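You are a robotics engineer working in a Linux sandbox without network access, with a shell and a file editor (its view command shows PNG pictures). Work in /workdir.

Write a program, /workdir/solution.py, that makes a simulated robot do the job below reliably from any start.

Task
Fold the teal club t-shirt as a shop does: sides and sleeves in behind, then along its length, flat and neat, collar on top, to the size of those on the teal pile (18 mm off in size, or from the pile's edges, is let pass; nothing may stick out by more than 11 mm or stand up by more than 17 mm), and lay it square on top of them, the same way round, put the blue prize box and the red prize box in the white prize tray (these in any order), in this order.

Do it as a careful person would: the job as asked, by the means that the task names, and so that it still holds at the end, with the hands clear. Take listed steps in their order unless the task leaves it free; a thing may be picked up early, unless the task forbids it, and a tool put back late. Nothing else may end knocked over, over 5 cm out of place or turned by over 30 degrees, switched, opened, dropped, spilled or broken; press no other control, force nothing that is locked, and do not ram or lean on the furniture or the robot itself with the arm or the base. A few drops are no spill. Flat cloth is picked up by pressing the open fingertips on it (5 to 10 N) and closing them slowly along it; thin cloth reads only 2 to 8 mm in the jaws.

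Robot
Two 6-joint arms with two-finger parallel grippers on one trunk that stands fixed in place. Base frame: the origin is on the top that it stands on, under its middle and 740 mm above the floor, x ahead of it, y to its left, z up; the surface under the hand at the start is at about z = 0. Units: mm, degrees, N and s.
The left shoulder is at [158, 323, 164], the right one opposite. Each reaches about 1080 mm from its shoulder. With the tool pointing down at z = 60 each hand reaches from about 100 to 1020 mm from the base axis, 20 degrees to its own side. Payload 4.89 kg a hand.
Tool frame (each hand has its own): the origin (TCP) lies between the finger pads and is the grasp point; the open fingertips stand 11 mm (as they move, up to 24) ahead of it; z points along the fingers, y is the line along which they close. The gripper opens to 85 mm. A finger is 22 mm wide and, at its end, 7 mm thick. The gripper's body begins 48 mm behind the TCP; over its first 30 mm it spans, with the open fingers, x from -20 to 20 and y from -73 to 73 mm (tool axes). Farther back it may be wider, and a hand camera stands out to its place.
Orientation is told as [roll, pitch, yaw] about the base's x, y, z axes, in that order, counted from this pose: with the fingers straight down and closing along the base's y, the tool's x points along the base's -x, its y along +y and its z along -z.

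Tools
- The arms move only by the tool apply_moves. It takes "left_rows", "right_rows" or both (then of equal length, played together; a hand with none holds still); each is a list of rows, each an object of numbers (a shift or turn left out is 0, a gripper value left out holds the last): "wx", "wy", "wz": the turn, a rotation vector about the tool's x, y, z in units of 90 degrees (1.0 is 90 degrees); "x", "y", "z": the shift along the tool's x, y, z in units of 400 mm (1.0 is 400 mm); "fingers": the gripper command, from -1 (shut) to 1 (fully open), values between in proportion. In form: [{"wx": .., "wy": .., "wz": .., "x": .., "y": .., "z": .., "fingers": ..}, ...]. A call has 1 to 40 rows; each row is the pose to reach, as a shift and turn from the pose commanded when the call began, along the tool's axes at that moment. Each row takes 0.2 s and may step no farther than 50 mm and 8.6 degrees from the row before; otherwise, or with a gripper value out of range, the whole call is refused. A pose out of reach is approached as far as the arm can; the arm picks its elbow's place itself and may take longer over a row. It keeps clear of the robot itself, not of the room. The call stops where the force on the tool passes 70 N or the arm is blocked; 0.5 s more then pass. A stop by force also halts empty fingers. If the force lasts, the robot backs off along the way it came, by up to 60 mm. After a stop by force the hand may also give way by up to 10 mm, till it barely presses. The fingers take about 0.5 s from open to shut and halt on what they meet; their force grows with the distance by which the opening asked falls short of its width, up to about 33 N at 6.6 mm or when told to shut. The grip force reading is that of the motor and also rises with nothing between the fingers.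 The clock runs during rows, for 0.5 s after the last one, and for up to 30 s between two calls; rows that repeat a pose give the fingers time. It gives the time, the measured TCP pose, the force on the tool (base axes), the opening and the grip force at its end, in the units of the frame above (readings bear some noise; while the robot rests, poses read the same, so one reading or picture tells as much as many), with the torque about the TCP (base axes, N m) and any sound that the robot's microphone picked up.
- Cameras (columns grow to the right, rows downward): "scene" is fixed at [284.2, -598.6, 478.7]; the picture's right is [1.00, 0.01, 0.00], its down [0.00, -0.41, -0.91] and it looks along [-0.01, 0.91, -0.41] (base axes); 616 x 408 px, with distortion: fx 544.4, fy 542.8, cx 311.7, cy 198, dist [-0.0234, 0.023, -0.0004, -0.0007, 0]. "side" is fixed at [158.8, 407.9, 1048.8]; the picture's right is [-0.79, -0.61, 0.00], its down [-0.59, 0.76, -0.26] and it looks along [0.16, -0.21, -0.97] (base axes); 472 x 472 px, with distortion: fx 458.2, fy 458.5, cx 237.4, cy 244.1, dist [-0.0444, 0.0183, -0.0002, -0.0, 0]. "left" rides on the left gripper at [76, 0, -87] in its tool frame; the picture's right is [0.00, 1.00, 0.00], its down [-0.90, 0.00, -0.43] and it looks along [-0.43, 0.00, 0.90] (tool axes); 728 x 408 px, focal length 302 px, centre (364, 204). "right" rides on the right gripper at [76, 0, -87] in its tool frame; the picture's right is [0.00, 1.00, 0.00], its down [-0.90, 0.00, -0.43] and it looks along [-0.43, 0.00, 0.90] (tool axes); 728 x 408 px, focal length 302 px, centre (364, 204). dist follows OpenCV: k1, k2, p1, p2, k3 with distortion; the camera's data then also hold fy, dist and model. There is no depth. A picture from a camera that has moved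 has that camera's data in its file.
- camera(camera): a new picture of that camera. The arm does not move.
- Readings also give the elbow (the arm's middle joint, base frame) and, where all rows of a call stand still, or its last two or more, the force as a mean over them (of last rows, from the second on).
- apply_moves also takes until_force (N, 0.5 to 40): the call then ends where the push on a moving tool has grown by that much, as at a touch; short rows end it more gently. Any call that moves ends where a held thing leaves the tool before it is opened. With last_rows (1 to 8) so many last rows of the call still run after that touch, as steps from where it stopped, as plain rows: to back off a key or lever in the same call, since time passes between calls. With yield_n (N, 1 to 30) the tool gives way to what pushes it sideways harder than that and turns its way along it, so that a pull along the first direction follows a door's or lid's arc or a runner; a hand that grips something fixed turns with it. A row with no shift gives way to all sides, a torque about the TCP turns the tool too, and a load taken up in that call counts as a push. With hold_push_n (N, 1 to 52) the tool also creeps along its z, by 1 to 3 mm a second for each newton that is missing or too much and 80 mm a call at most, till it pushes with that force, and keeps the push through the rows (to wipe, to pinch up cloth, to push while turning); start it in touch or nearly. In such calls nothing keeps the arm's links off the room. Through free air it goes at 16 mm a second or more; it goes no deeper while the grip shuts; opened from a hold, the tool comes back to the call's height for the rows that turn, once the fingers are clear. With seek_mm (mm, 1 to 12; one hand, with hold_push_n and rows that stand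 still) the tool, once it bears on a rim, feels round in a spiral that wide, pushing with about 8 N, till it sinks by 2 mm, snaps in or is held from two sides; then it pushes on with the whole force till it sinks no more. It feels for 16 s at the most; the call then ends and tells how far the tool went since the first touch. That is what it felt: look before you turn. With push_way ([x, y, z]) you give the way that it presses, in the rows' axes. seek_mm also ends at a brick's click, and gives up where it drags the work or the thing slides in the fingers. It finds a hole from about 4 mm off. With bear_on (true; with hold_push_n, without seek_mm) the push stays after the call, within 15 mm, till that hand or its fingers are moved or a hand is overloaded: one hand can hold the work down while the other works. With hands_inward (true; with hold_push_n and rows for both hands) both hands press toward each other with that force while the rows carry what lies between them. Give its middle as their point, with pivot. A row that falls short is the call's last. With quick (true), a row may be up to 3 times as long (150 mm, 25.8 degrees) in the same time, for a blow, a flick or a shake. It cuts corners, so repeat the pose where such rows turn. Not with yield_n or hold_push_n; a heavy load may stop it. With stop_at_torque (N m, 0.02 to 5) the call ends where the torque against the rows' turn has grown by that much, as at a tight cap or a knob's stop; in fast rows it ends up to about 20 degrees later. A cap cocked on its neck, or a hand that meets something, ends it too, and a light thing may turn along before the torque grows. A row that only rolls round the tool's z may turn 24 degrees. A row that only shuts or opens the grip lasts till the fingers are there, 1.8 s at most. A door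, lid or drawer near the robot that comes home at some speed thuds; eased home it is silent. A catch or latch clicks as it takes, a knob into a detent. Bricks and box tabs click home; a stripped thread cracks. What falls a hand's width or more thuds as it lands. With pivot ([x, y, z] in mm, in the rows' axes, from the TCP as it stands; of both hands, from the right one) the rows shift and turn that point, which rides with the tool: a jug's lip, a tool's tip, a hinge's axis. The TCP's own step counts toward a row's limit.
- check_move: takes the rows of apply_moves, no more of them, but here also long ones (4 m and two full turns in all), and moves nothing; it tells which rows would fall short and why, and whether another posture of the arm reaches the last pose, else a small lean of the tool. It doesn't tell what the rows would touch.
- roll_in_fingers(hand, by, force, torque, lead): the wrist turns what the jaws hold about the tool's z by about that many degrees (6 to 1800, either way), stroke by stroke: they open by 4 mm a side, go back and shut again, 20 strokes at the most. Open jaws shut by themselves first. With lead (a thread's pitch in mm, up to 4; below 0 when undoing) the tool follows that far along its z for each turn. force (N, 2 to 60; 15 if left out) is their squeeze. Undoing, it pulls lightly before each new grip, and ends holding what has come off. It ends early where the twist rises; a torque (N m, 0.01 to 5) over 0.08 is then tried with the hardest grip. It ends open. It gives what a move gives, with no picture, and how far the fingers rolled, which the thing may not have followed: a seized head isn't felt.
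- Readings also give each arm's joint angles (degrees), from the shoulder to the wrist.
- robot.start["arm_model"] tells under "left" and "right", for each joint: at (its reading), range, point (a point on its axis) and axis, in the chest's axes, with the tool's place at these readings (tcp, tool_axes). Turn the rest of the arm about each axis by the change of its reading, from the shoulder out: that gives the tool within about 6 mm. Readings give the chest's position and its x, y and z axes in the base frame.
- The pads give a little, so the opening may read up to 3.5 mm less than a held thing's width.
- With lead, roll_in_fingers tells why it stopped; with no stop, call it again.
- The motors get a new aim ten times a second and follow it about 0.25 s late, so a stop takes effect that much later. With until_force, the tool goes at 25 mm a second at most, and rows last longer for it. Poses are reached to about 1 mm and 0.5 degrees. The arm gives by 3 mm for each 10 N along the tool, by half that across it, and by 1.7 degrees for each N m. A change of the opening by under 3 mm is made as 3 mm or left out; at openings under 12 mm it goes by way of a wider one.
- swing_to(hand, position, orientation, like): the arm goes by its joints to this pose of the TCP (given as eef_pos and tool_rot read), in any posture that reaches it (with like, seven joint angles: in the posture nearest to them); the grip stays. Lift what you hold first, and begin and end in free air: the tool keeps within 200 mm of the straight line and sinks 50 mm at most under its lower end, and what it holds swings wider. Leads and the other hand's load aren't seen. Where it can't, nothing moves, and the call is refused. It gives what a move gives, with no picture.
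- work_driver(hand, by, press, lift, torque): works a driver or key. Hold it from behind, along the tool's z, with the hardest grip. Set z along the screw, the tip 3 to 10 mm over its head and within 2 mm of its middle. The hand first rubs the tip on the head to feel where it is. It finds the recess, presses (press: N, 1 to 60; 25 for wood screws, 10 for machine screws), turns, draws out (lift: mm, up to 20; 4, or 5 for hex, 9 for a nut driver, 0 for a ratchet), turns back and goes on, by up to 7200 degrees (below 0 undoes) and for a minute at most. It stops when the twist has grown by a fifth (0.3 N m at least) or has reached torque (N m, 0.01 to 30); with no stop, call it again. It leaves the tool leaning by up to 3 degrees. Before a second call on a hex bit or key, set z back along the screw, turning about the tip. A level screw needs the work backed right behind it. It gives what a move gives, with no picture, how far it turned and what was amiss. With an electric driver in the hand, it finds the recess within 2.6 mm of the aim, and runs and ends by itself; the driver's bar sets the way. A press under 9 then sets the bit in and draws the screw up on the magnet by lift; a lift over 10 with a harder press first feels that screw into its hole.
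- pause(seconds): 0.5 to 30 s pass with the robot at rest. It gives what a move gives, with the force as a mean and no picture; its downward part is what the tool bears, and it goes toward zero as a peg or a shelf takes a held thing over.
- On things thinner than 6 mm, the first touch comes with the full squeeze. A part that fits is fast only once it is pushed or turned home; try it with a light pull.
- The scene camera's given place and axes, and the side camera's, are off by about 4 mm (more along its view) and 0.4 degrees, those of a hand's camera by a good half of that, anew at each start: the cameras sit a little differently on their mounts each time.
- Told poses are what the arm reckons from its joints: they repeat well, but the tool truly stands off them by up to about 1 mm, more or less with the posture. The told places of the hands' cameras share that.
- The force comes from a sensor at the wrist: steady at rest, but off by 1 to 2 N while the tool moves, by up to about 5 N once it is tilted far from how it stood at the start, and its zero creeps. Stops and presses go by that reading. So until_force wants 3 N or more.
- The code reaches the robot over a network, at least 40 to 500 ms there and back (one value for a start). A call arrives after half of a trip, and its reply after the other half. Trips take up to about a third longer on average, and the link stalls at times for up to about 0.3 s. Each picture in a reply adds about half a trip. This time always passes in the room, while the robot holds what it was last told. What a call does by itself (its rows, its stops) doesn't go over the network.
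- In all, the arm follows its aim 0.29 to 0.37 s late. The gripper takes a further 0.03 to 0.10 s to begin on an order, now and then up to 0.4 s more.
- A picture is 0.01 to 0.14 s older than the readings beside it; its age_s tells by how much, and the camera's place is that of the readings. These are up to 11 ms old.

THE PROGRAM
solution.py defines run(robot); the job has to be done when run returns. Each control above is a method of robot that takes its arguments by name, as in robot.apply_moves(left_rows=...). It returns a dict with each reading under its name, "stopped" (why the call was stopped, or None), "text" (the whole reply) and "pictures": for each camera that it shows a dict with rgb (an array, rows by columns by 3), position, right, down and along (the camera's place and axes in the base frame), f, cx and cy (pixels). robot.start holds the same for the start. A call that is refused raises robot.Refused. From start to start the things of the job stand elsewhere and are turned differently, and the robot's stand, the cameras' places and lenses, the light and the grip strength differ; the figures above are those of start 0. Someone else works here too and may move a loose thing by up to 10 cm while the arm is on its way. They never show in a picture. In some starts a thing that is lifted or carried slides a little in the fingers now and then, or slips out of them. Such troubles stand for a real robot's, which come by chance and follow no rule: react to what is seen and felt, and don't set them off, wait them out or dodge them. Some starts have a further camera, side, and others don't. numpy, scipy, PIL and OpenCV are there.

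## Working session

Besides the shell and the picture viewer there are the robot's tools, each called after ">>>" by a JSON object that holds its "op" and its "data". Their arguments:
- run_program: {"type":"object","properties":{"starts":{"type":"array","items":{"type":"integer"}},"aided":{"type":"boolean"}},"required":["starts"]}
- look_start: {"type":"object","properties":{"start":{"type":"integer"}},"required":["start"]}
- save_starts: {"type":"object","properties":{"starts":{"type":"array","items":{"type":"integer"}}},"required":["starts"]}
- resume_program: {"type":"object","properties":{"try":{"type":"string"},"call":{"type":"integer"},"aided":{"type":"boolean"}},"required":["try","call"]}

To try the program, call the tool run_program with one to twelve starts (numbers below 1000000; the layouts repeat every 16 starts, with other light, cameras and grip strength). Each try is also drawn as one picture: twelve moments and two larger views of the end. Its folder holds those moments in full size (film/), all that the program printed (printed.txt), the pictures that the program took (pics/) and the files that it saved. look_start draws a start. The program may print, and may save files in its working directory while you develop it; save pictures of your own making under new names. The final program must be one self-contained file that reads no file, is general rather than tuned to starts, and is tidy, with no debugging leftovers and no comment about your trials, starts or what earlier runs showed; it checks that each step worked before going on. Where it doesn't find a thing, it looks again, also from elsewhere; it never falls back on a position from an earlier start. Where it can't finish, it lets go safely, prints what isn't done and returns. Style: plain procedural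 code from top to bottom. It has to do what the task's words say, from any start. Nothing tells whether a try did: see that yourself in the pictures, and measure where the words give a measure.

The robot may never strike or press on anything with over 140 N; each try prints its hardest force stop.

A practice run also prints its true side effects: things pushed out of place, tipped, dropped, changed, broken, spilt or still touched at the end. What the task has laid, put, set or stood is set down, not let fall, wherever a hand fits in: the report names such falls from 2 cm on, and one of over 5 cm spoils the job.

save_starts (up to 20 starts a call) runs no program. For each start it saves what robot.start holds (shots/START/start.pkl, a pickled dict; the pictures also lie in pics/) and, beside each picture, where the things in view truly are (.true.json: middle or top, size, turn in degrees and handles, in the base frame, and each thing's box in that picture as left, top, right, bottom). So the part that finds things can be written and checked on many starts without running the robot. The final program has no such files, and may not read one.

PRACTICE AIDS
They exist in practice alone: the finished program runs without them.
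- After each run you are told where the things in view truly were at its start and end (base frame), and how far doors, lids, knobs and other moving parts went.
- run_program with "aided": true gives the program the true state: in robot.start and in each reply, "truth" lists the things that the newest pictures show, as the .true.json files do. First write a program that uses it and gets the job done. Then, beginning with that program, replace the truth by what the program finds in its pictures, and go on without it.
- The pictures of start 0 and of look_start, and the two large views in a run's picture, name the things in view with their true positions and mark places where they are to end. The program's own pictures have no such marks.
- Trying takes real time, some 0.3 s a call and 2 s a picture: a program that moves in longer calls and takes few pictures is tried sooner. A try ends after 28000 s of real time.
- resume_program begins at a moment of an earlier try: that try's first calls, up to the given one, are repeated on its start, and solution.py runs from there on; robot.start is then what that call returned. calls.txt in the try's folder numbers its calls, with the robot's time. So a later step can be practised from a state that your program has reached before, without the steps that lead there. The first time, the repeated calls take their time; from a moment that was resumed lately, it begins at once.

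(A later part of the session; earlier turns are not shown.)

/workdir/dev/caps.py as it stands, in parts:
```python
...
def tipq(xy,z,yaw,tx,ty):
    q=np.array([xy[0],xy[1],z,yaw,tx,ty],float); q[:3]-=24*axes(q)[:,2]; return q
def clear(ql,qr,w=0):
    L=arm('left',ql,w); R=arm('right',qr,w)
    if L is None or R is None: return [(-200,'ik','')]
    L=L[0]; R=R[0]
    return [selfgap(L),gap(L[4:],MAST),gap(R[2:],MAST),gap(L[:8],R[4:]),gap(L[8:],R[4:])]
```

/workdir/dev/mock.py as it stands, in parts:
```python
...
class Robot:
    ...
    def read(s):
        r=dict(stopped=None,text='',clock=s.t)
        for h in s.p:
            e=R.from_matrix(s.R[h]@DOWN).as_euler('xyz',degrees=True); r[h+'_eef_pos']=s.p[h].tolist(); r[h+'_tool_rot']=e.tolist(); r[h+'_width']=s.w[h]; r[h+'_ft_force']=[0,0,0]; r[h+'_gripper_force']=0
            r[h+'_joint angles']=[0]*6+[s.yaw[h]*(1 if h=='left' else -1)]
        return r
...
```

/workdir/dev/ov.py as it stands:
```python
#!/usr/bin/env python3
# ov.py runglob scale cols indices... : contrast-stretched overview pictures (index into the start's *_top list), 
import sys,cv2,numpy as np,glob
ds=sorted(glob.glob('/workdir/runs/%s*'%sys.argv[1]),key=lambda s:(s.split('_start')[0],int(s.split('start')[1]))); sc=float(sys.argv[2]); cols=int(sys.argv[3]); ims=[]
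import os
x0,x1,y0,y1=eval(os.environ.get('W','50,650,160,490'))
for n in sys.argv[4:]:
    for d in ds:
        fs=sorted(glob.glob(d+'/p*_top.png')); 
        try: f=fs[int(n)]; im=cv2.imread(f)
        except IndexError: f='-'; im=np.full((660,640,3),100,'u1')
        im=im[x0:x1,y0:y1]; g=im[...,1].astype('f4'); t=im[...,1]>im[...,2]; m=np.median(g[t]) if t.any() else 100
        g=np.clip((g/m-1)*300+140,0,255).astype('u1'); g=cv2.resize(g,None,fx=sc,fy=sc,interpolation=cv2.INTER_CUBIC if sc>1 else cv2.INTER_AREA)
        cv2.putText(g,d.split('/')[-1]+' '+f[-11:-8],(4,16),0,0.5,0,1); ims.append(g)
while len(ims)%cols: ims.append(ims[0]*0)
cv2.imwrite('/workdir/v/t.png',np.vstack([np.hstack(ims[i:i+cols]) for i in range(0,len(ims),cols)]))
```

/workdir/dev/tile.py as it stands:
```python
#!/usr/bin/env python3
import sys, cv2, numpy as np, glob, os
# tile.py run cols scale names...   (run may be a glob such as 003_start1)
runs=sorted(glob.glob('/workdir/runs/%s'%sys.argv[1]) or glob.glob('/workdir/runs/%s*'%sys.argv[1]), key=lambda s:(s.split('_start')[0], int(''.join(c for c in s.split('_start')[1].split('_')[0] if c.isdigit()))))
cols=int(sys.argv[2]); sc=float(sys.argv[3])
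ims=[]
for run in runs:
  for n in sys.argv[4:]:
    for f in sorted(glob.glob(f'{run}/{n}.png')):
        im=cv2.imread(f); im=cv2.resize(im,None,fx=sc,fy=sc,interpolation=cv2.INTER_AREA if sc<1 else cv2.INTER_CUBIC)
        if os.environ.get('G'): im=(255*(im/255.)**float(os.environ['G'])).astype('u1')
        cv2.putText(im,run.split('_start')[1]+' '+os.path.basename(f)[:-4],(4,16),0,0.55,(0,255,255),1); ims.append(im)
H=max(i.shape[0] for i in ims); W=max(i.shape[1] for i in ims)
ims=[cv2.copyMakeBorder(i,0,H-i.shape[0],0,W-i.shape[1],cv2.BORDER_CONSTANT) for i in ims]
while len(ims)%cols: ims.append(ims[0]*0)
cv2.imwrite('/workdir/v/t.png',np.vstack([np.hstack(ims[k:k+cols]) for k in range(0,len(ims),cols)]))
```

```bash
cd /workdir/dev; cat lay.py; cat > p5.py <<'E'
exec(open('/workdir/dev/caps.py').read())
def unit(a): return np.array([np.cos(np.radians(a)),np.sin(np.radians(a))])
def pair(xy,z,T,l,r,hb=58):
    u=unit(T); v=np.array([-u[1],u[0]]); return tipq(xy-hb*v,z,T-270,*l),tipq(xy+hb*v,z,T-90,*r)
for a,z,l,r in [(130,285,(0,-3),(0,3)),(95,262,(0,-2),(0,3)),(50,222,(1,-1),(-2,4)),(5,175,(3,-1),(-8,3)),(-40,125,(9,-1),(-22,-4)),(-75,85,(16,-6),(-27,-14)),(-97,58,(17,-8),(-33,-18))]:
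    print(a,[(round(g[0]),)+g[1:] for g in clear(*pair(np.array([32,177])+a*unit(3),z,183,l,r))])
E
python3 p5.py; grep -h "short\|STOP" /workdir/runs/01[4-9]*/log.txt | grep " r q\|right" | cut -c1-420 | tail -20
```

```text
import json,glob,pickle,cv2,numpy as np
ims=[]
for k in range(16):
    T={}
    for f in glob.glob(f'/workdir/shots/{k}/pics/*.true.json'):
        for o in json.load(open(f))['things']:
            n=o['name']
            if n.startswith('folded') and o['centre'][2]<20: n='low'
            T[n]=o
    s=pickle.load(open(f'/workdir/shots/{k}/start.pkl','rb'))
    g=lambda n:(np.round(T[n]['centre'][:2]).astype(int).tolist(),T[n].get('yaw')) if n in T else None
    print(k,'shirt',g('teal club t-shirt')[0],'pile',g('folded club t-shirt'),'low',g('low'),'tray',g('white prize tray'),'blue',g('blue prize box'),'red',g('red prize box'),'L',s['left_eef_pos'],'R',s['right_eef_pos'],list(s['pictures']),[n for n in T if not any(w in n for w in ('shirt','prize','low'))])
    ims.append(cv2.resize(s['pictures']['right']['rgb'][:,:,::-1],None,fx=0.55,fy=0.55,interpolation=cv2.INTER_AREA))
cv2.imwrite('/workdir/v/t.png',np.vstack([np.hstack(ims[i:i+4]) for i in range(0,16,4)]))
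130 [(109, 'cam', 'fore'), (254, 'w1', 'mast'), (155, 'w1', 'mast'), (47, 'w3', 'w3'), (49, 'grip', 'grip')]
95 [(93, 'f1', 'sh'), (243, 'w1', 'mast'), (120, 'w1', 'mast'), (44, 'w3', 'w3'), (47, 'grip', 'grip')]
50 [(67, 'f1', 'sh'), (214, 'grip', 'mast'), (80, 'w1', 'mast'), (45, 'w3', 'w3'), (48, 'grip', 'grip')]
5 [(63, 'cam', 'sh'), (189, 'w3', 'mast'), (57, 'w1', 'mast'), (47, 'w3', 'w3'), (48, 'grip', 'grip')]
-40 [(38, 'cam', 'sh'), (172, 'w3', 'mast'), (51, 'cam', 'mast'), (57, 'w3', 'w3'), (50, 'grip', 'grip')]
-75 [(47, 'cam', 'sh'), (184, 'f2', 'mb'), (41, 'cam', 'mast'), (60, 'w1', 'w3'), (55, 'grip', 'grip')]
-97 [(63, 'cam', 'sh'), (184, 'f2', 'mb'), (39, 'cam', 'mast'), (44, 'w1', 'w3'), (57, 'kn', 'grip')]
[2] t=6.2 real=5 r q=[419.0, 1.1, 446.5, -126.5, 56.3, 67.2] F=[-1.8, 2.3, 0.7] w=85.2 g=0.0 right hand out of reach, approached as far as the arm can: row 20 (row 20: joint 6 at its end (1 is at the shoulder); short by 4.0 mm and 4.0 degrees)
[4] t=7.6 real=7 r q=[450.0, 57.5, 428.4, -114.6, 40.8, 77.9] F=[-1.9, 2.4, 1.6] w=85.2 g=0.1 right hand out of reach, approached as far as the arm can: row 3 (row 3: joint 6 at its end (1 is at the shoulder); short by 9.0 mm and 3.0 degrees)
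[2] t=6.5 real=5 r q=[418.9, 0.9, 446.1, -126.3, 56.0, 67.1] F=[0.1, 0.3, 1.5] w=85.2 g=0.0 right hand out of reach, approached as far as the arm can: row 20 (row 20: joint 6 at its end (1 is at the shoulder); short by 4.0 mm and 4.0 degrees)
[4] t=8.3 real=8 r q=[450.2, 57.0, 428.6, -114.5, 40.8, 77.9] F=[-0.4, -0.2, 1.3] w=85.2 g=0.0 right hand out of reach, approached as far as the arm can: row 3 (row 3: joint 6 at its end (1 is at the shoulder); short by 9.0 mm and 3.0 degrees)
[92] t=173.3 real=113 l q=[414.5, 434.2, 473.6, -12.3, -9.3, 0.4] F=[0.2, 0.5, 0.3] w=50.4 g=0.0 r q=[526.9, 316.2, 207.2, 28.4, -5.9, 17.1] F=[-0.2, -0.3, -1.2] w=49.9 g=0.1 STOP stopped in row 3 (left hand): the arm was blocked (hand on something outside); the command the left wrist leant on something, up to 57 N | hardest press of base, trunk or arm so far: 62 N | stops so far: 2
[99] t=184.7 real=129 l q=[592.0, 448.7, 297.0, -152.2, -5.2, 2.9] F=[0.4, -0.2, -0.1] w=0.0 g=10.7 r q=[490.2, 382.0, 277.0, 28.2, -5.7, 17.8] F=[-0.4, 0.4, -1.0] w=0.0 g=16.7 right hand out of reach, approached as far as the arm can: row 7 (row 7: joint 3 at its end (1 is at the shoulder); short by 20.0 mm and 0.0 degrees) | hardest press of base, trunk or arm so far: 62 N | stops so far: 2
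[98] t=185.3 real=241 l q=[622.3, 397.2, 320.3, -144.8, -5.7, 2.0] F=[-0.3, -0.2, -0.7] w=7.9 g=15.7 r q=[527.3, 323.4, 308.7, 35.2, -8.0, 16.2] F=[0.7, 0.4, -0.7] w=7.2 g=14.9 right hand out of reach, approached as far as the arm can: row 11 (row 11: joint 3 at its end (1 is at the shoulder); short by 10.0 mm and 0.0 degrees)
```

```bash
cd /workdir/dev; nproc; cat > p6.py <<'E'
exec(open('/workdir/dev/caps.py').read())
from scipy.optimize import least_squares
def unit(a): return np.array([np.cos(np.radians(a)),np.sin(np.radians(a))])
def pair(xy,z,T,l,r,hb=58):
    u=unit(T); v=np.array([-u[1],u[0]]); return tipq(xy-hb*v,z,T-270,*l),tipq(xy+hb*v,z,T-90,*r)
PATH=[(207,262),(162,222),(117,175),(72,125),(37,85),(15,58),(15,120)]
PILES=[(x,y,t) for x,y in((30,175),(30,200),(50,222),(92,175),(92,222),(92,200)) for t in(-4,5)]
def leans(p,F,k):
    d=(F-[-50,200])/50; w=np.r_[p[12:17],1,1][k]
    return w*(p[0:2]+p[2:6].reshape(2,2)@d)+[0,-3],w*(p[6:8]+np.r_[p[8:12]].reshape(2,2)@d)+[0,3]
def gaps(p):
    out=[]
    for x,y,t in PILES:
        F=np.array([x,y])-112*unit(t)
        for k,(a,z) in enumerate(PATH):
            l,r=leans(p,F,k); out.append([g[0] for g in clear(*pair(F+a*unit(t),z,180+t,l,r))][:5])
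    return np.array(out)
def res(p):
    g=gaps(p); return np.r_[np.minimum(g-[38,38,38,38,38],0).ravel(),0.15*p[:12]]
p=np.array([22,0,3,2,8,2,-27,-10,5,3,5,3,0.05,0.15,0.3,0.6,0.85])
p=least_squares(res,p,diff_step=0.02,max_nfev=25).x; print(p.round(2).tolist()); g=gaps(p).reshape(len(PILES),len(PATH),5)
for P,x in zip(PILES,g): print(P,x.min(0).round(),x.argmin(0),[v.round() for v in leans(p,np.array(P[:2])-112*unit(P[2]),5)])
E
time python3 p6.py
```

```text
2Traceback (most recent call last):
  File "/workdir/dev/p6.py", line 21, in <module>
    p=least_squares(res,p,diff_step=0.02,max_nfev=25).x; print(p.round(2).tolist()); g=gaps(p).reshape(len(PILES),len(PATH),5)
      ~~~~~~~~~~~~~^^^^^^^^^^^^^^^^^^^^^^^^^^^^^^^^^^
    return func(*args, **kwargs)
    vector_fun = VectorFunction(
        fun_wrapped,
    ...<6 lines>...
        workers=workers
    )
    self._update_fun()
    ~~~~~~~~~~~~~~~~^^
    self.f = self.fun_wrapped(xp_copy(self.x))
             ~~~~~~~~~~~~~~~~^^^^^^^^^^^^^^^^^
    return np.atleast_1d(self.fun(x))
                         ~~~~~~~~^^^
    return self.f(x, *self.args, **self.kwargs)
           ~~~~~~^^^^^^^^^^^^^^^^^^^^^^^^^^^^^^
  File "/workdir/dev/p6.py", line 19, in res
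    g=gaps(p); return np.r_[np.minimum(g-[38,38,38,38,38],0).ravel(),0.15*p[:12]]
  File "/workdir/dev/p6.py", line 17, in gaps
    return np.array(out)
           ~~~~~~~~^^^^^
ValueError: setting an array element with a sequence. The requested array has an inhomogeneous shape after 1 dimensions. The detected shape was (84,) + inhomogeneous part.

real	0m0.583s
user	0m0.675s
sys	0m0.078s
```

```bash
cd /workdir/dev; sed -i 's/out.append(\[g\[0\] for g in clear(\*pair(F+a\*unit(t),z,180+t,l,r))\]\[:5\])/out.append(([g[0] for g in clear(*pair(F+a*unit(t),z,180+t,l,r))]*5)[:5])/' p6.py; sed -i 's/p=np.array(\[22,0,3,2,8,2,-27,-10,5,3,5,3,0.05,0.15,0.3,0.6,0.85\])/p=np.array([24,3,6,3,12,8,-26,-6,5,6,8,9,0.1,0.2,0.35,0.6,0.85])/' p6.py; time python3 p6.py
```

```text
[24.84, 6.28, 6.95, 2.91, 7.29, 17.22, -21.4, -4.35, -25.24, -0.24, 14.47, 18.85, 0.1, 0.32, 0.43, 1.02, 1.02]
(30, 175, -4) [ 37. 190.  34.  20.  21.] [3 3 5 5 4] [array([19., -7.]), array([ -5., -17.])]
(30, 175, 5) [ 32. 181.  41.  22.  25.] [3 5 6 5 4] [array([ 18., -13.]), array([ -5., -24.])]
(30, 200, -4) [ 42. 192.  12.  26.  29.] [3 3 5 5 4] [array([21.,  1.]), array([-5., -8.])]
(30, 200, 5) [ 31. 201.  30.  21.  34.] [1 5 5 5 4] [array([20., -5.]), array([ -5., -14.])]
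(50, 222, -4) [ 38. 165.  -1.  40.  42.] [2 3 5 1 2] [array([25., 12.]), array([-16.,   7.])]
(50, 222, 5) [-200. -200. -200. -200. -200.] [1 1 1 1 1] [array([24.,  6.]), array([-16.,  -0.])]
(92, 175, -4) [ 39. 163.  26.  45.  48.] [4 3 5 0 0] [array([28.,  2.]), array([-37.,   1.])]
(92, 175, 5) [ 34. 167.  32.  48.  50.] [3 5 5 0 0] [array([27., -4.]), array([-37.,  -6.])]
(92, 222, -4) [ 38. 137.  16.  46.  48.] [4 3 5 0 0] [array([31., 18.]), array([-37.,  19.])]
(92, 222, 5) [ 38. 158.  20.  48.  50.] [4 3 5 0 0] [array([30., 12.]), array([-37.,  12.])]
(92, 200, -4) [ 39. 149.  19.  46.  48.] [4 3 5 0 0] [array([30., 10.]), array([-37.,  10.])]
(92, 200, 5) [ 36. 170.  25.  48.  50.] [3 3 5 0 0] [array([29.,  4.]), array([-37.,   4.])]
real	0m32.616s
user	0m32.215s
sys	0m0.089s
```

```bash
cd /workdir/dev; cat > p7.py <<'E'
exec(open('/workdir/dev/caps.py').read())
from scipy.optimize import least_squares
def unit(a): return np.array([np.cos(np.radians(a)),np.sin(np.radians(a))])
def pair(xy,z,T,l,r,hb=58):
    u=unit(T); v=np.array([-u[1],u[0]]); return tipq(xy-hb*v,z,T-270,*l),tipq(xy+hb*v,z,T-90,*r)
PATH=[(242,285),(207,262),(162,222),(117,175),(72,125),(37,85),(15,58)]
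PILES=[(x,y,1) for x,y in((32,177),(50,218),(84,177),(84,200),(82,218))]
def G(F,t,a,z,p): return np.array(([g[0] for g in clear(*pair(F+a*unit(t),z,180+t,p[:2],p[2:]))]*5)[:5])
for x,y,t in PILES:
    F=np.array([x,y])-112*unit(t); print(x,y); p=np.array([24,3,-26,-6.])
    for a,z in PATH[::-1]:
        best=None
        for p0 in (p,p+[5,5,0,5],[20,10,-15,10]):
            s=least_squares(lambda p:np.r_[np.minimum(G(F,t,a,z,p)-40,0),0.12*p],np.array(p0,float)+0.01,diff_step=None,max_nfev=40,x_scale=5)
            if best is None or s.cost<best.cost: best=s
        p=best.x; print('  ',a,z,p.round(),G(F,t,a,z,p).round())
E
time python3 p7.py; cd ..; python3 dev/lay.py | cut -c1-110
```

```text
32 177
   15 58 [ 12. -12. -21. -20.] [ 40. 187.  40.  42.  40.]
   37 85 [ 15.  -5. -21. -16.] [ 40. 186.  40.  46.  40.]
   72 125 [  8.   0. -17.  -4.] [ 40. 170.  40.  40.  40.]
   117 175 [ 3. -1. -4.  2.] [ 65. 188.  42.  40.  44.]
   162 222 [ 1. -2. -1.  2.] [ 67. 215.  77.  40.  44.]
   207 262 [ 0. -2. -0.  2.] [ 98. 242. 120.  40.  44.]
   242 285 [ 0. -2. -0.  2.] [106. 252. 154.  40.  44.]
50 218
   15 58 [ 22.   3. -20.  -3.] [ 40. 210.  40.  40.  52.]
   37 85 [ 21.  10. -16.  -1.] [ 40. 170.  40.  40.  40.]
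   72 125 [ 14.  11. -12.   6.] [ 40. 158.  40.  41.  40.]
   117 175 [10.  3. -1.  4.] [ 40. 214.  54.  40.  44.]
   162 222 [ 4.  3. -1.  6.] [ 40. 242.  95.  40.  44.]
   207 262 [ 0. -2. -0.  2.] [ 64. 248. 146.  40.  44.]
   242 285 [ 0. -2. -0.  2.] [103. 268. 180.  40.  44.]
84 177
   15 58 [ 18.   3. -21. -10.] [ 40. 160.  40.  50.  40.]
   37 85 [ 14.   7. -16.  -0.] [ 40. 136.  40.  44.  40.]
   72 125 [ 5.  4. -6.  6.] [ 40. 170.  40.  40.  44.]
   117 175 [ 1. -1. -1.  2.] [ 54. 211.  70.  40.  44.]
   162 222 [ 0. -2. -0.  2.] [ 80. 239. 116.  40.  44.]
   207 262 [ 0. -2. -0.  2.] [107. 255. 163.  40.  44.]
   242 285 [ 0. -2. -0.  2.] [109. 275. 198.  40.  44.]
84 200
   15 58 [ 23.   8. -15.  -5.] [ 40. 164.  40.  40.  40.]
   37 85 [ 18.  13. -15.   4.] [ 40. 130.  40.  44.  40.]
   72 125 [ 9. 10. -7. 10.] [ 40. 160.  40.  40.  42.]
   117 175 [ 4.  1. -1.  4.] [ 40. 224.  72.  40.  44.]
   162 222 [ 0. -2. -0.  2.] [ 51. 242. 122.  40.  44.]
   207 262 [ 0. -2. -0.  2.] [102. 261. 168.  40.  44.]
   242 285 [ 0. -2. -0.  2.] [112. 282. 203.  40.  44.]
82 218
   15 58 [ 21.  17. -19.   2.] [ 40. 142.  40.  40.  40.]
   37 85 [ 23.  17. -14.   5.] [ 40. 136.  40.  45.  40.]
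   72 125 [11. 14. -8. 14.] [ 40. 153.  40.  40.  41.]
   117 175 [ 9.  4. -2.  6.] [ 40. 221.  77.  40.  44.]
   162 222 [ 1.  1. -0.  4.] [ 40. 240. 122.  40.  44.]
   207 262 [ 0. -2. -0.  2.] [ 85. 264. 172.  40.  44.]
   242 285 [ 0. -2. -0.  2.] [112. 287. 204.  40.  44.]
0 shirt [449, 625] pile ([84, 201], -93.0) low ([93, 201], -96.0) tray ([310, 220], -90.0) blue ([432, 4], -10
1 shirt [430, 640] pile None low None tray ([315, 223], -94.0) blue ([359, 18], 87.0) red ([443, 13], 87.0) L 
2 shirt [473, 638] pile ([80, 193], -92.0) low ([89, 195], -94.0) tray ([315, 233], -92.0) blue ([357, 60], -9
3 shirt [478, 647] pile None low None tray ([310, 220], -90.0) blue ([381, -31], 168.0) red ([398, 52], 168.0)
4 shirt [451, 640] pile None low None tray ([314, 237], -90.0) blue ([348, 14], 117.0) red ([423, 51], 117.0) 
5 shirt [412, 650] pile None low None tray ([309, 217], -89.0) blue ([369, 58], 28.0) red ([409, -16], 28.0) L
6 shirt [460, 657] pile None low None tray ([310, 220], -90.0) blue ([418, 44], -91.0) red ([334, 45], -91.0) 
7 shirt [403, 659] pile None low None tray ([260, 220], -90.0) blue ([344, 56], -62.0) red ([270, 16], -62.0) 
8 shirt [439, 643] pile None low None tray ([310, 220], -90.0) blue ([357, 60], -90.0) red ([273, 60], -90.0) 
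9 shirt [449, 625] pile None low None tray ([316, 228], -93.0) blue ([357, 60], -90.0) red ([273, 60], -90.0) 
10 shirt [459, 654] pile ([82, 217], -85.0) low None tray ([305, 227], -90.0) blue ([354, 38], 52.0) red ([420
11 shirt [447, 657] pile ([85, 198], -86.0) low ([96, 206], -88.0) tray ([310, 220], -90.0) blue ([371, -27], 
12 shirt [430, 664] pile None low None tray ([310, 224], -87.0) blue ([348, 63], -17.0) red ([323, -17], -17.0
13 shirt [449, 625] pile None low None tray ([310, 220], -90.0) blue ([406, 3], -120.0) red ([333, 45], -120.0
14 shirt [426, 652] pile None low None tray ([311, 218], -91.0) blue ([415, 7], -126.0) red ([347, 57], -126.0
15 shirt [449, 625] pile None low None tray ([315, 226], -87.0) blue ([401, -3], -132.0) red ([338, 53], -132.
real	0m21.566s
user	0m21.514s
sys	0m0.067s
```

```bash
cd /workdir/dev; cat > p8.py <<'E'
exec(open('/workdir/dev/caps.py').read())
from scipy.optimize import least_squares
def unit(a): return np.array([np.cos(np.radians(a)),np.sin(np.radians(a))])
def pair(xy,z,T,l,r,hb=58):
    u=unit(T); v=np.array([-u[1],u[0]]); return tipq(xy-hb*v,z,T-270,*l),tipq(xy+hb*v,z,T-90,*r)
PATH=[(242,285),(207,262),(162,222),(117,175),(72,125),(37,85),(15,58),(-3,68),(-3,118)]
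PILES=[(x,y,t) for x,y in((32,177),(35,205),(50,218),(88,177),(88,200),(85,220)) for t in(-4,5)]
def G(F,t,a,z,p): return np.array(([g[0] for g in clear(*pair(F+a*unit(t),z,180+t,p[:2],p[2:]))]*5)[:5])
def rule(F,p,c): s=c@(F-[-50,200]); return p[:4]+p[4]*s*np.array([0,1,0,1])
c=np.array([0.27,0.45])
init=[(0,-2,0,2,0),(0,-2,0,2,0),(4,0,-1,4,0.2),(10,2,-3,5,0.3),(14,9,-14,6,0.7),(23,9,-20,-2,0.9),(24,5,-23,-7,1),(24,5,-23,-7,1),(20,5,-20,-3,1)]
for (a,z),p0 in zip(PATH,init):
    f=lambda p:np.array([G(np.array([x,y])-112*unit(t),t,a,z,rule(np.array([x,y])-112*unit(t),p,c)) for x,y,t in PILES])
    p=least_squares(lambda p:np.r_[np.minimum(f(p)-42,0).ravel(),0.2*p[:4]],np.array(p0,float)+0.01,max_nfev=30,x_scale=[5,5,5,5,.2]).x
    print(a,z,p.round(1),f(p).min(0).round(),f(p).argmin(0))
E
time python3 p8.py
```

```text
242 285 [ 0.  -2.1 -0.   2.1 -0. ] [ 92. 251. 147.  42.  46.] [ 5  0  0 10 10]
207 262 [ 0.  -2.1 -0.   2.1 -0. ] [ 53. 241. 114.  42.  46.] [5 0 0 1 1]
162 222 [ 5.8  3.2 -0.6  7.4  0.1] [ 42. 201.  67.  42.  46.] [ 5  0  0 10 10]
117 175 [11.4  1.2 -3.3  4.2  0.4] [ 42. 193.  42.  42.  44.] [ 5  0  2 10 10]
72 125 [ 22.3   7.2 -14.5   1.7   0.8] [ 42. 116.  42.  42.  42.] [ 5 10  0 10 10]
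37 85 [ 19.8   9.1 -28.5  -1.    0.9] [ 42. 105.  42.  42.  42.] [ 7 10  0  1 10]
15 58 [ 27.6   5.3 -34.2  -5.8   0.7] [ 42. 151.  42.  42.  54.] [10 10  8  0 10]
-3 68 [ 22.7   2.7 -36.7  -5.7   0.8] [ 42. 155.  42.  42.  56.] [10 10 11  0 10]
-3 118 [  8.9   2.4 -30.3  -5.    0.8] [ 42. 140.  42.  42.  42.] [ 6 10  6  1 10]
real	0m16.564s
user	0m16.413s
sys	0m0.063s
```

```bash
cd /workdir; ls runs/020_start1 | tr '\n' ' '; grep -h "FRAME\|PINCH" runs/020_start1/log.txt; python3 dev/ov.py 020_start1 0.8 5 -5 -4 -3 -2 -1 2>&1; ls runs | grep -c . 
```

```text
calls.txt film film.png hover018.pkl hover018.png hover029.pkl hover029.png hover039.pkl hover039.png hover054.pkl hover054.png log.txt p01_look_from.pkl p01_look_from.png p02_overview.pkl p02_overview.png p02_top.png p03_overview.pkl p03_overview.png p03_top.png p04_find_shirt.pkl p04_find_shirt.png p05_overview.pkl p05_overview.png p05_top.png p06_overview.pkl p06_overview.png p06_top.png p07_fold_sleeve.pkl p07_fold_sleeve.png p08_overview.pkl p08_overview.png p08_top.png p09_fold_side.pkl p09_fold_side.png p10_overview.pkl p10_overview.png p10_top.png p11_fold_sleeve.pkl p11_fold_sleeve.png p12_overview.pkl p12_overview.png p12_top.png p13_fold_side.pkl p13_fold_side.png p14_overview.pkl p14_overview.png p14_top.png p15_look_from.pkl p15_look_from.png p16_look_from.pkl p16_look_from.png p17_look_from.pkl p17_look_from.png p18_look_from.pkl p18_look_from.png p19_take_box.pkl p19_take_box.png p20_put_box_in_tray.pkl p20_put_box_in_tray.png p21_look_from.pkl p21_look_from.png p22_look_from.pkl p22_look_from.png p23_look_from.pkl p23_look_from.png pics printed.txt solution.py MOUNT {'left': array([3.45592169, 2.64645002]), 'right': array([0., 0.])} FRAME [171.71598454 644.20663445  -1.12340288] 15:180/-181 60:180/-181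 120:180/-181 180:181/-182 240:181/-181 300:235/-235 360:273/-273 420:201/-220 450:163/-167 a -2..495
PINCH 22 True
FRAME [170.7 643.7   0. ] 15:107/-180 60:107/-180 120:106/-181 180:105/-182 240:103/-182 300:103/-236 360:104/-273 420:105/-218 450:105/-165 a -5..494
PINCH 22 True
FRAME [ 1.695e+02  6.477e+02 -5.000e-01] 15:71/-180 60:74/-181 120:85/-182 180:94/-182 240:98/-182 300:102/-236 360:104/-274 420:107/-220 450:107/-166 a -1..494
PINCH 22 True
FRAME [167.5 650.   -1.1] 15:71/-126 60:73/-124 120:85/-121 180:95/-118 240:99/-115 300:103/-110 360:105/-111 420:106/-110 450:106/-110 a -1..491
PINCH 22 True
FRAME [166.1 651.3  -1.3] 15:70/-113 60:73/-110 120:85/-112 180:94/-114 240:98/-115 300:102/-111 360:105/-112 420:107/-111 450:106/-111 a 1..492
61
```

View /workdir/v/t.png

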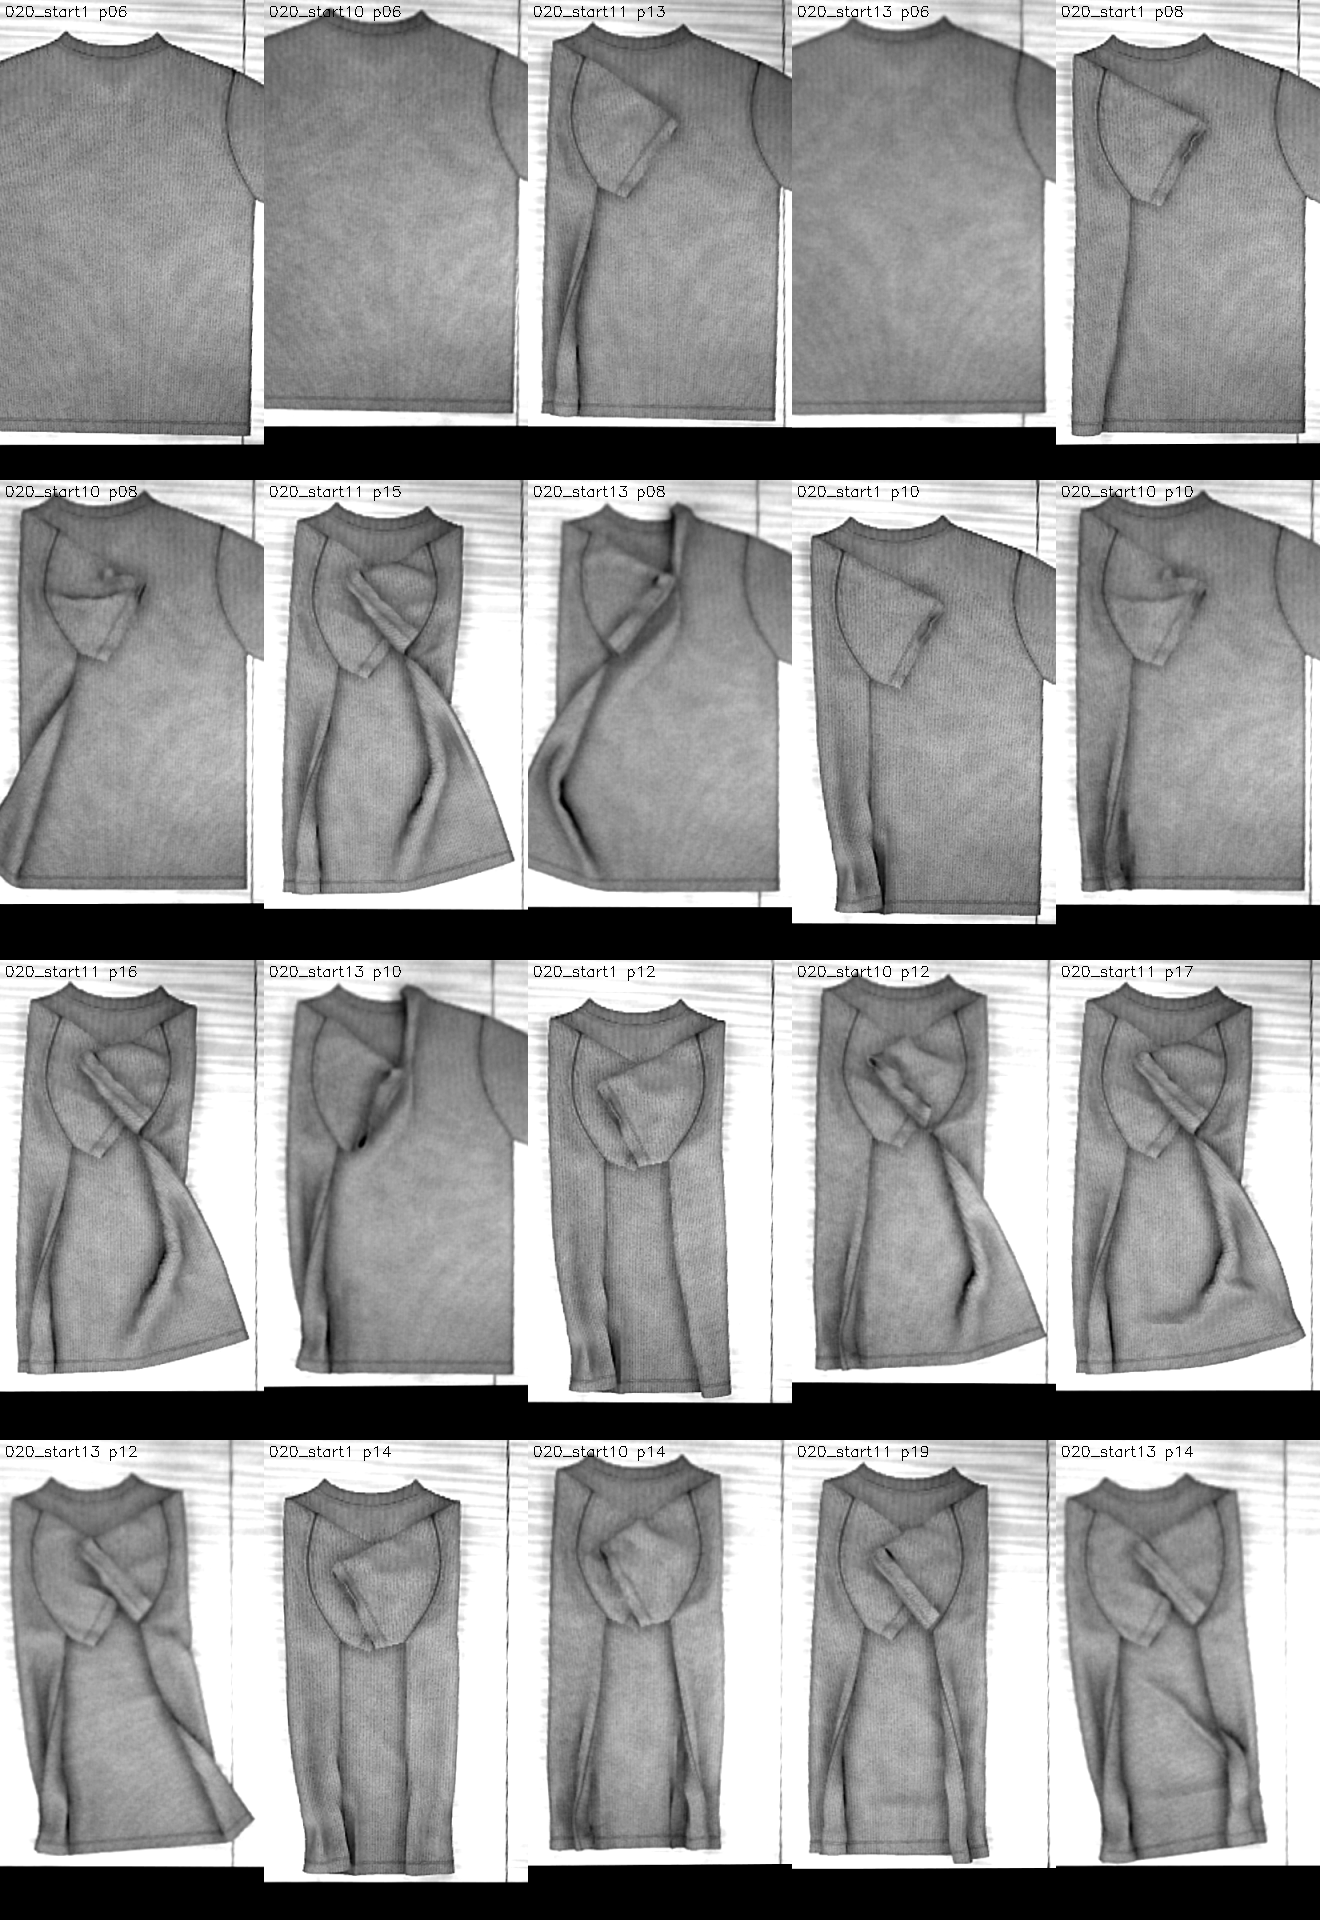

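```bash
cd /workdir; python3 dev/tile.py 020_start1 2 1 hover029 p09_fold_side hover054 p13_fold_side; cp v/t.png v/t2.png; python3 dev/ov.py 020_start1 0.8 5 -5 -4 -3 -2 -1
```

```text
(no output)
```

View /workdir/v/t2.png

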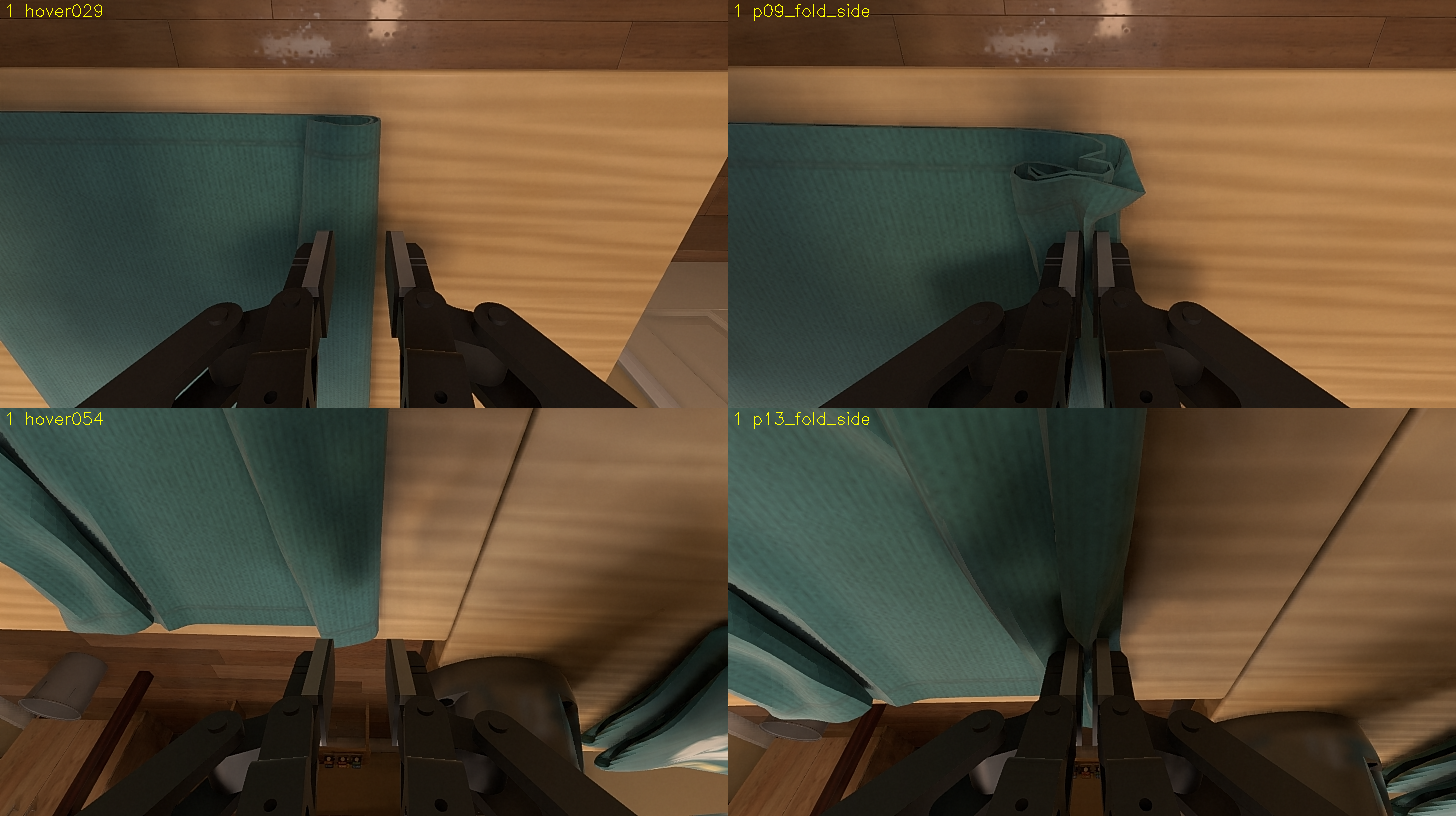

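```bash
cd /workdir; ls -d runs/01[5-7]*; ls runs/017_start7 | grep top; cat dev/e10.py | head -60; python3 - <<'E'
import cv2,glob,numpy as np
rows=[]
for d in sorted(glob.glob('runs/017*')):
    ims=[]
    for n in range(1,6):
        im=cv2.imread(f'{d}/l{n}_top.png')
        if im is None: im=np.zeros((660,640,3),'u1')
        im=im[50:650,60:590]; g=im[...,1].astype('f4'); t=im[...,1]>im[...,2]; m=np.median(g[t]) if t.any() else 100
        g=np.clip((g/m-1)*300+140,0,255).astype('u1'); g=cv2.resize(g,None,fx=0.6,fy=0.6,interpolation=cv2.INTER_AREA); cv2.putText(g,d[5:]+' %d'%n,(4,16),0,0.5,0,1); ims.append(g)
    rows.append(np.hstack(ims))
cv2.imwrite('v/t.png',np.vstack(rows))
E
```

```text
runs/015_start115
runs/015_start19
runs/015_start3
runs/015_start35
runs/015_start51
runs/015_start67
runs/015_start83
runs/015_start99
runs/016_start0
runs/016_start12
runs/016_start5
runs/016_start7
runs/017_start0
runs/017_start12
runs/017_start5
runs/017_start7
end_top.png
l1_top.png
l2_top.png
l3_top.png
l4_top.png
l5_top.png
def run(robot):
    init(robot); k={0:0,7:1,5:2,12:3}[startno()%16]
    c=np.array(truth(r=robot.start)['centre'][:2])
    move('left',at((330,750),300,0),85)
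    if k<2:
        move('right',at((420,0),450,-130,90,50),85,rest=2); snap('right','wall1')
        move('right',at((500,150),400,-100,100,80),85,rest=2); snap('right','wall2')
    watch()
    p=survey(c); o,u=frame(p); f=np.r_[o,angle(u)]; S['shape']=local(p,f); log('frame',f)
    wipe=[(30,4),(25,10),(35,8),(15,15)][k]; kw=[{},dict(tilt=60),dict(hgt=65),dict(al=0.65)][k]
    hem_op(p,f,1,wipe); p,f=look('l1',f,lambda a,b:b<60)
    sleeve_op(p,f,1,**kw); p,f=look('l2',f,lambda a,b:b<60)
    hem_op(p,f,-1,wipe); p,f=look('l3',f,lambda a,b:b>-50)
    sleeve_op(p,f,-1,z_end=16,**kw); p,f=look('l4',f,lambda a,b:b>-50); log('BASE',S['n'],f.tolist(),S['cal']['left'].tolist())
    path=[[(40,30,0),(70,45,15),(110,50,30),(160,50,40),(220,55,40),(290,65,40),(380,65,20),(465,30,0)],
          [(40,30,0),(70,45,15),(110,50,30),(160,55,40),(220,75,40),(300,115,30),(400,90,15),(465,30,0)],
          [(40,35,0),(70,60,15),(110,75,30),(160,90,40),(220,105,40),(300,120,30),(400,90,15),(465,30,0)],
          [(45,22,15),(75,30,35),(110,35,50),(160,40,55),(220,60,50),(290,90,40),(380,85,20),(465,30,0)]][k]
    half_op(p,f,path,True)
    log(profile(overview('l5'),f))
```

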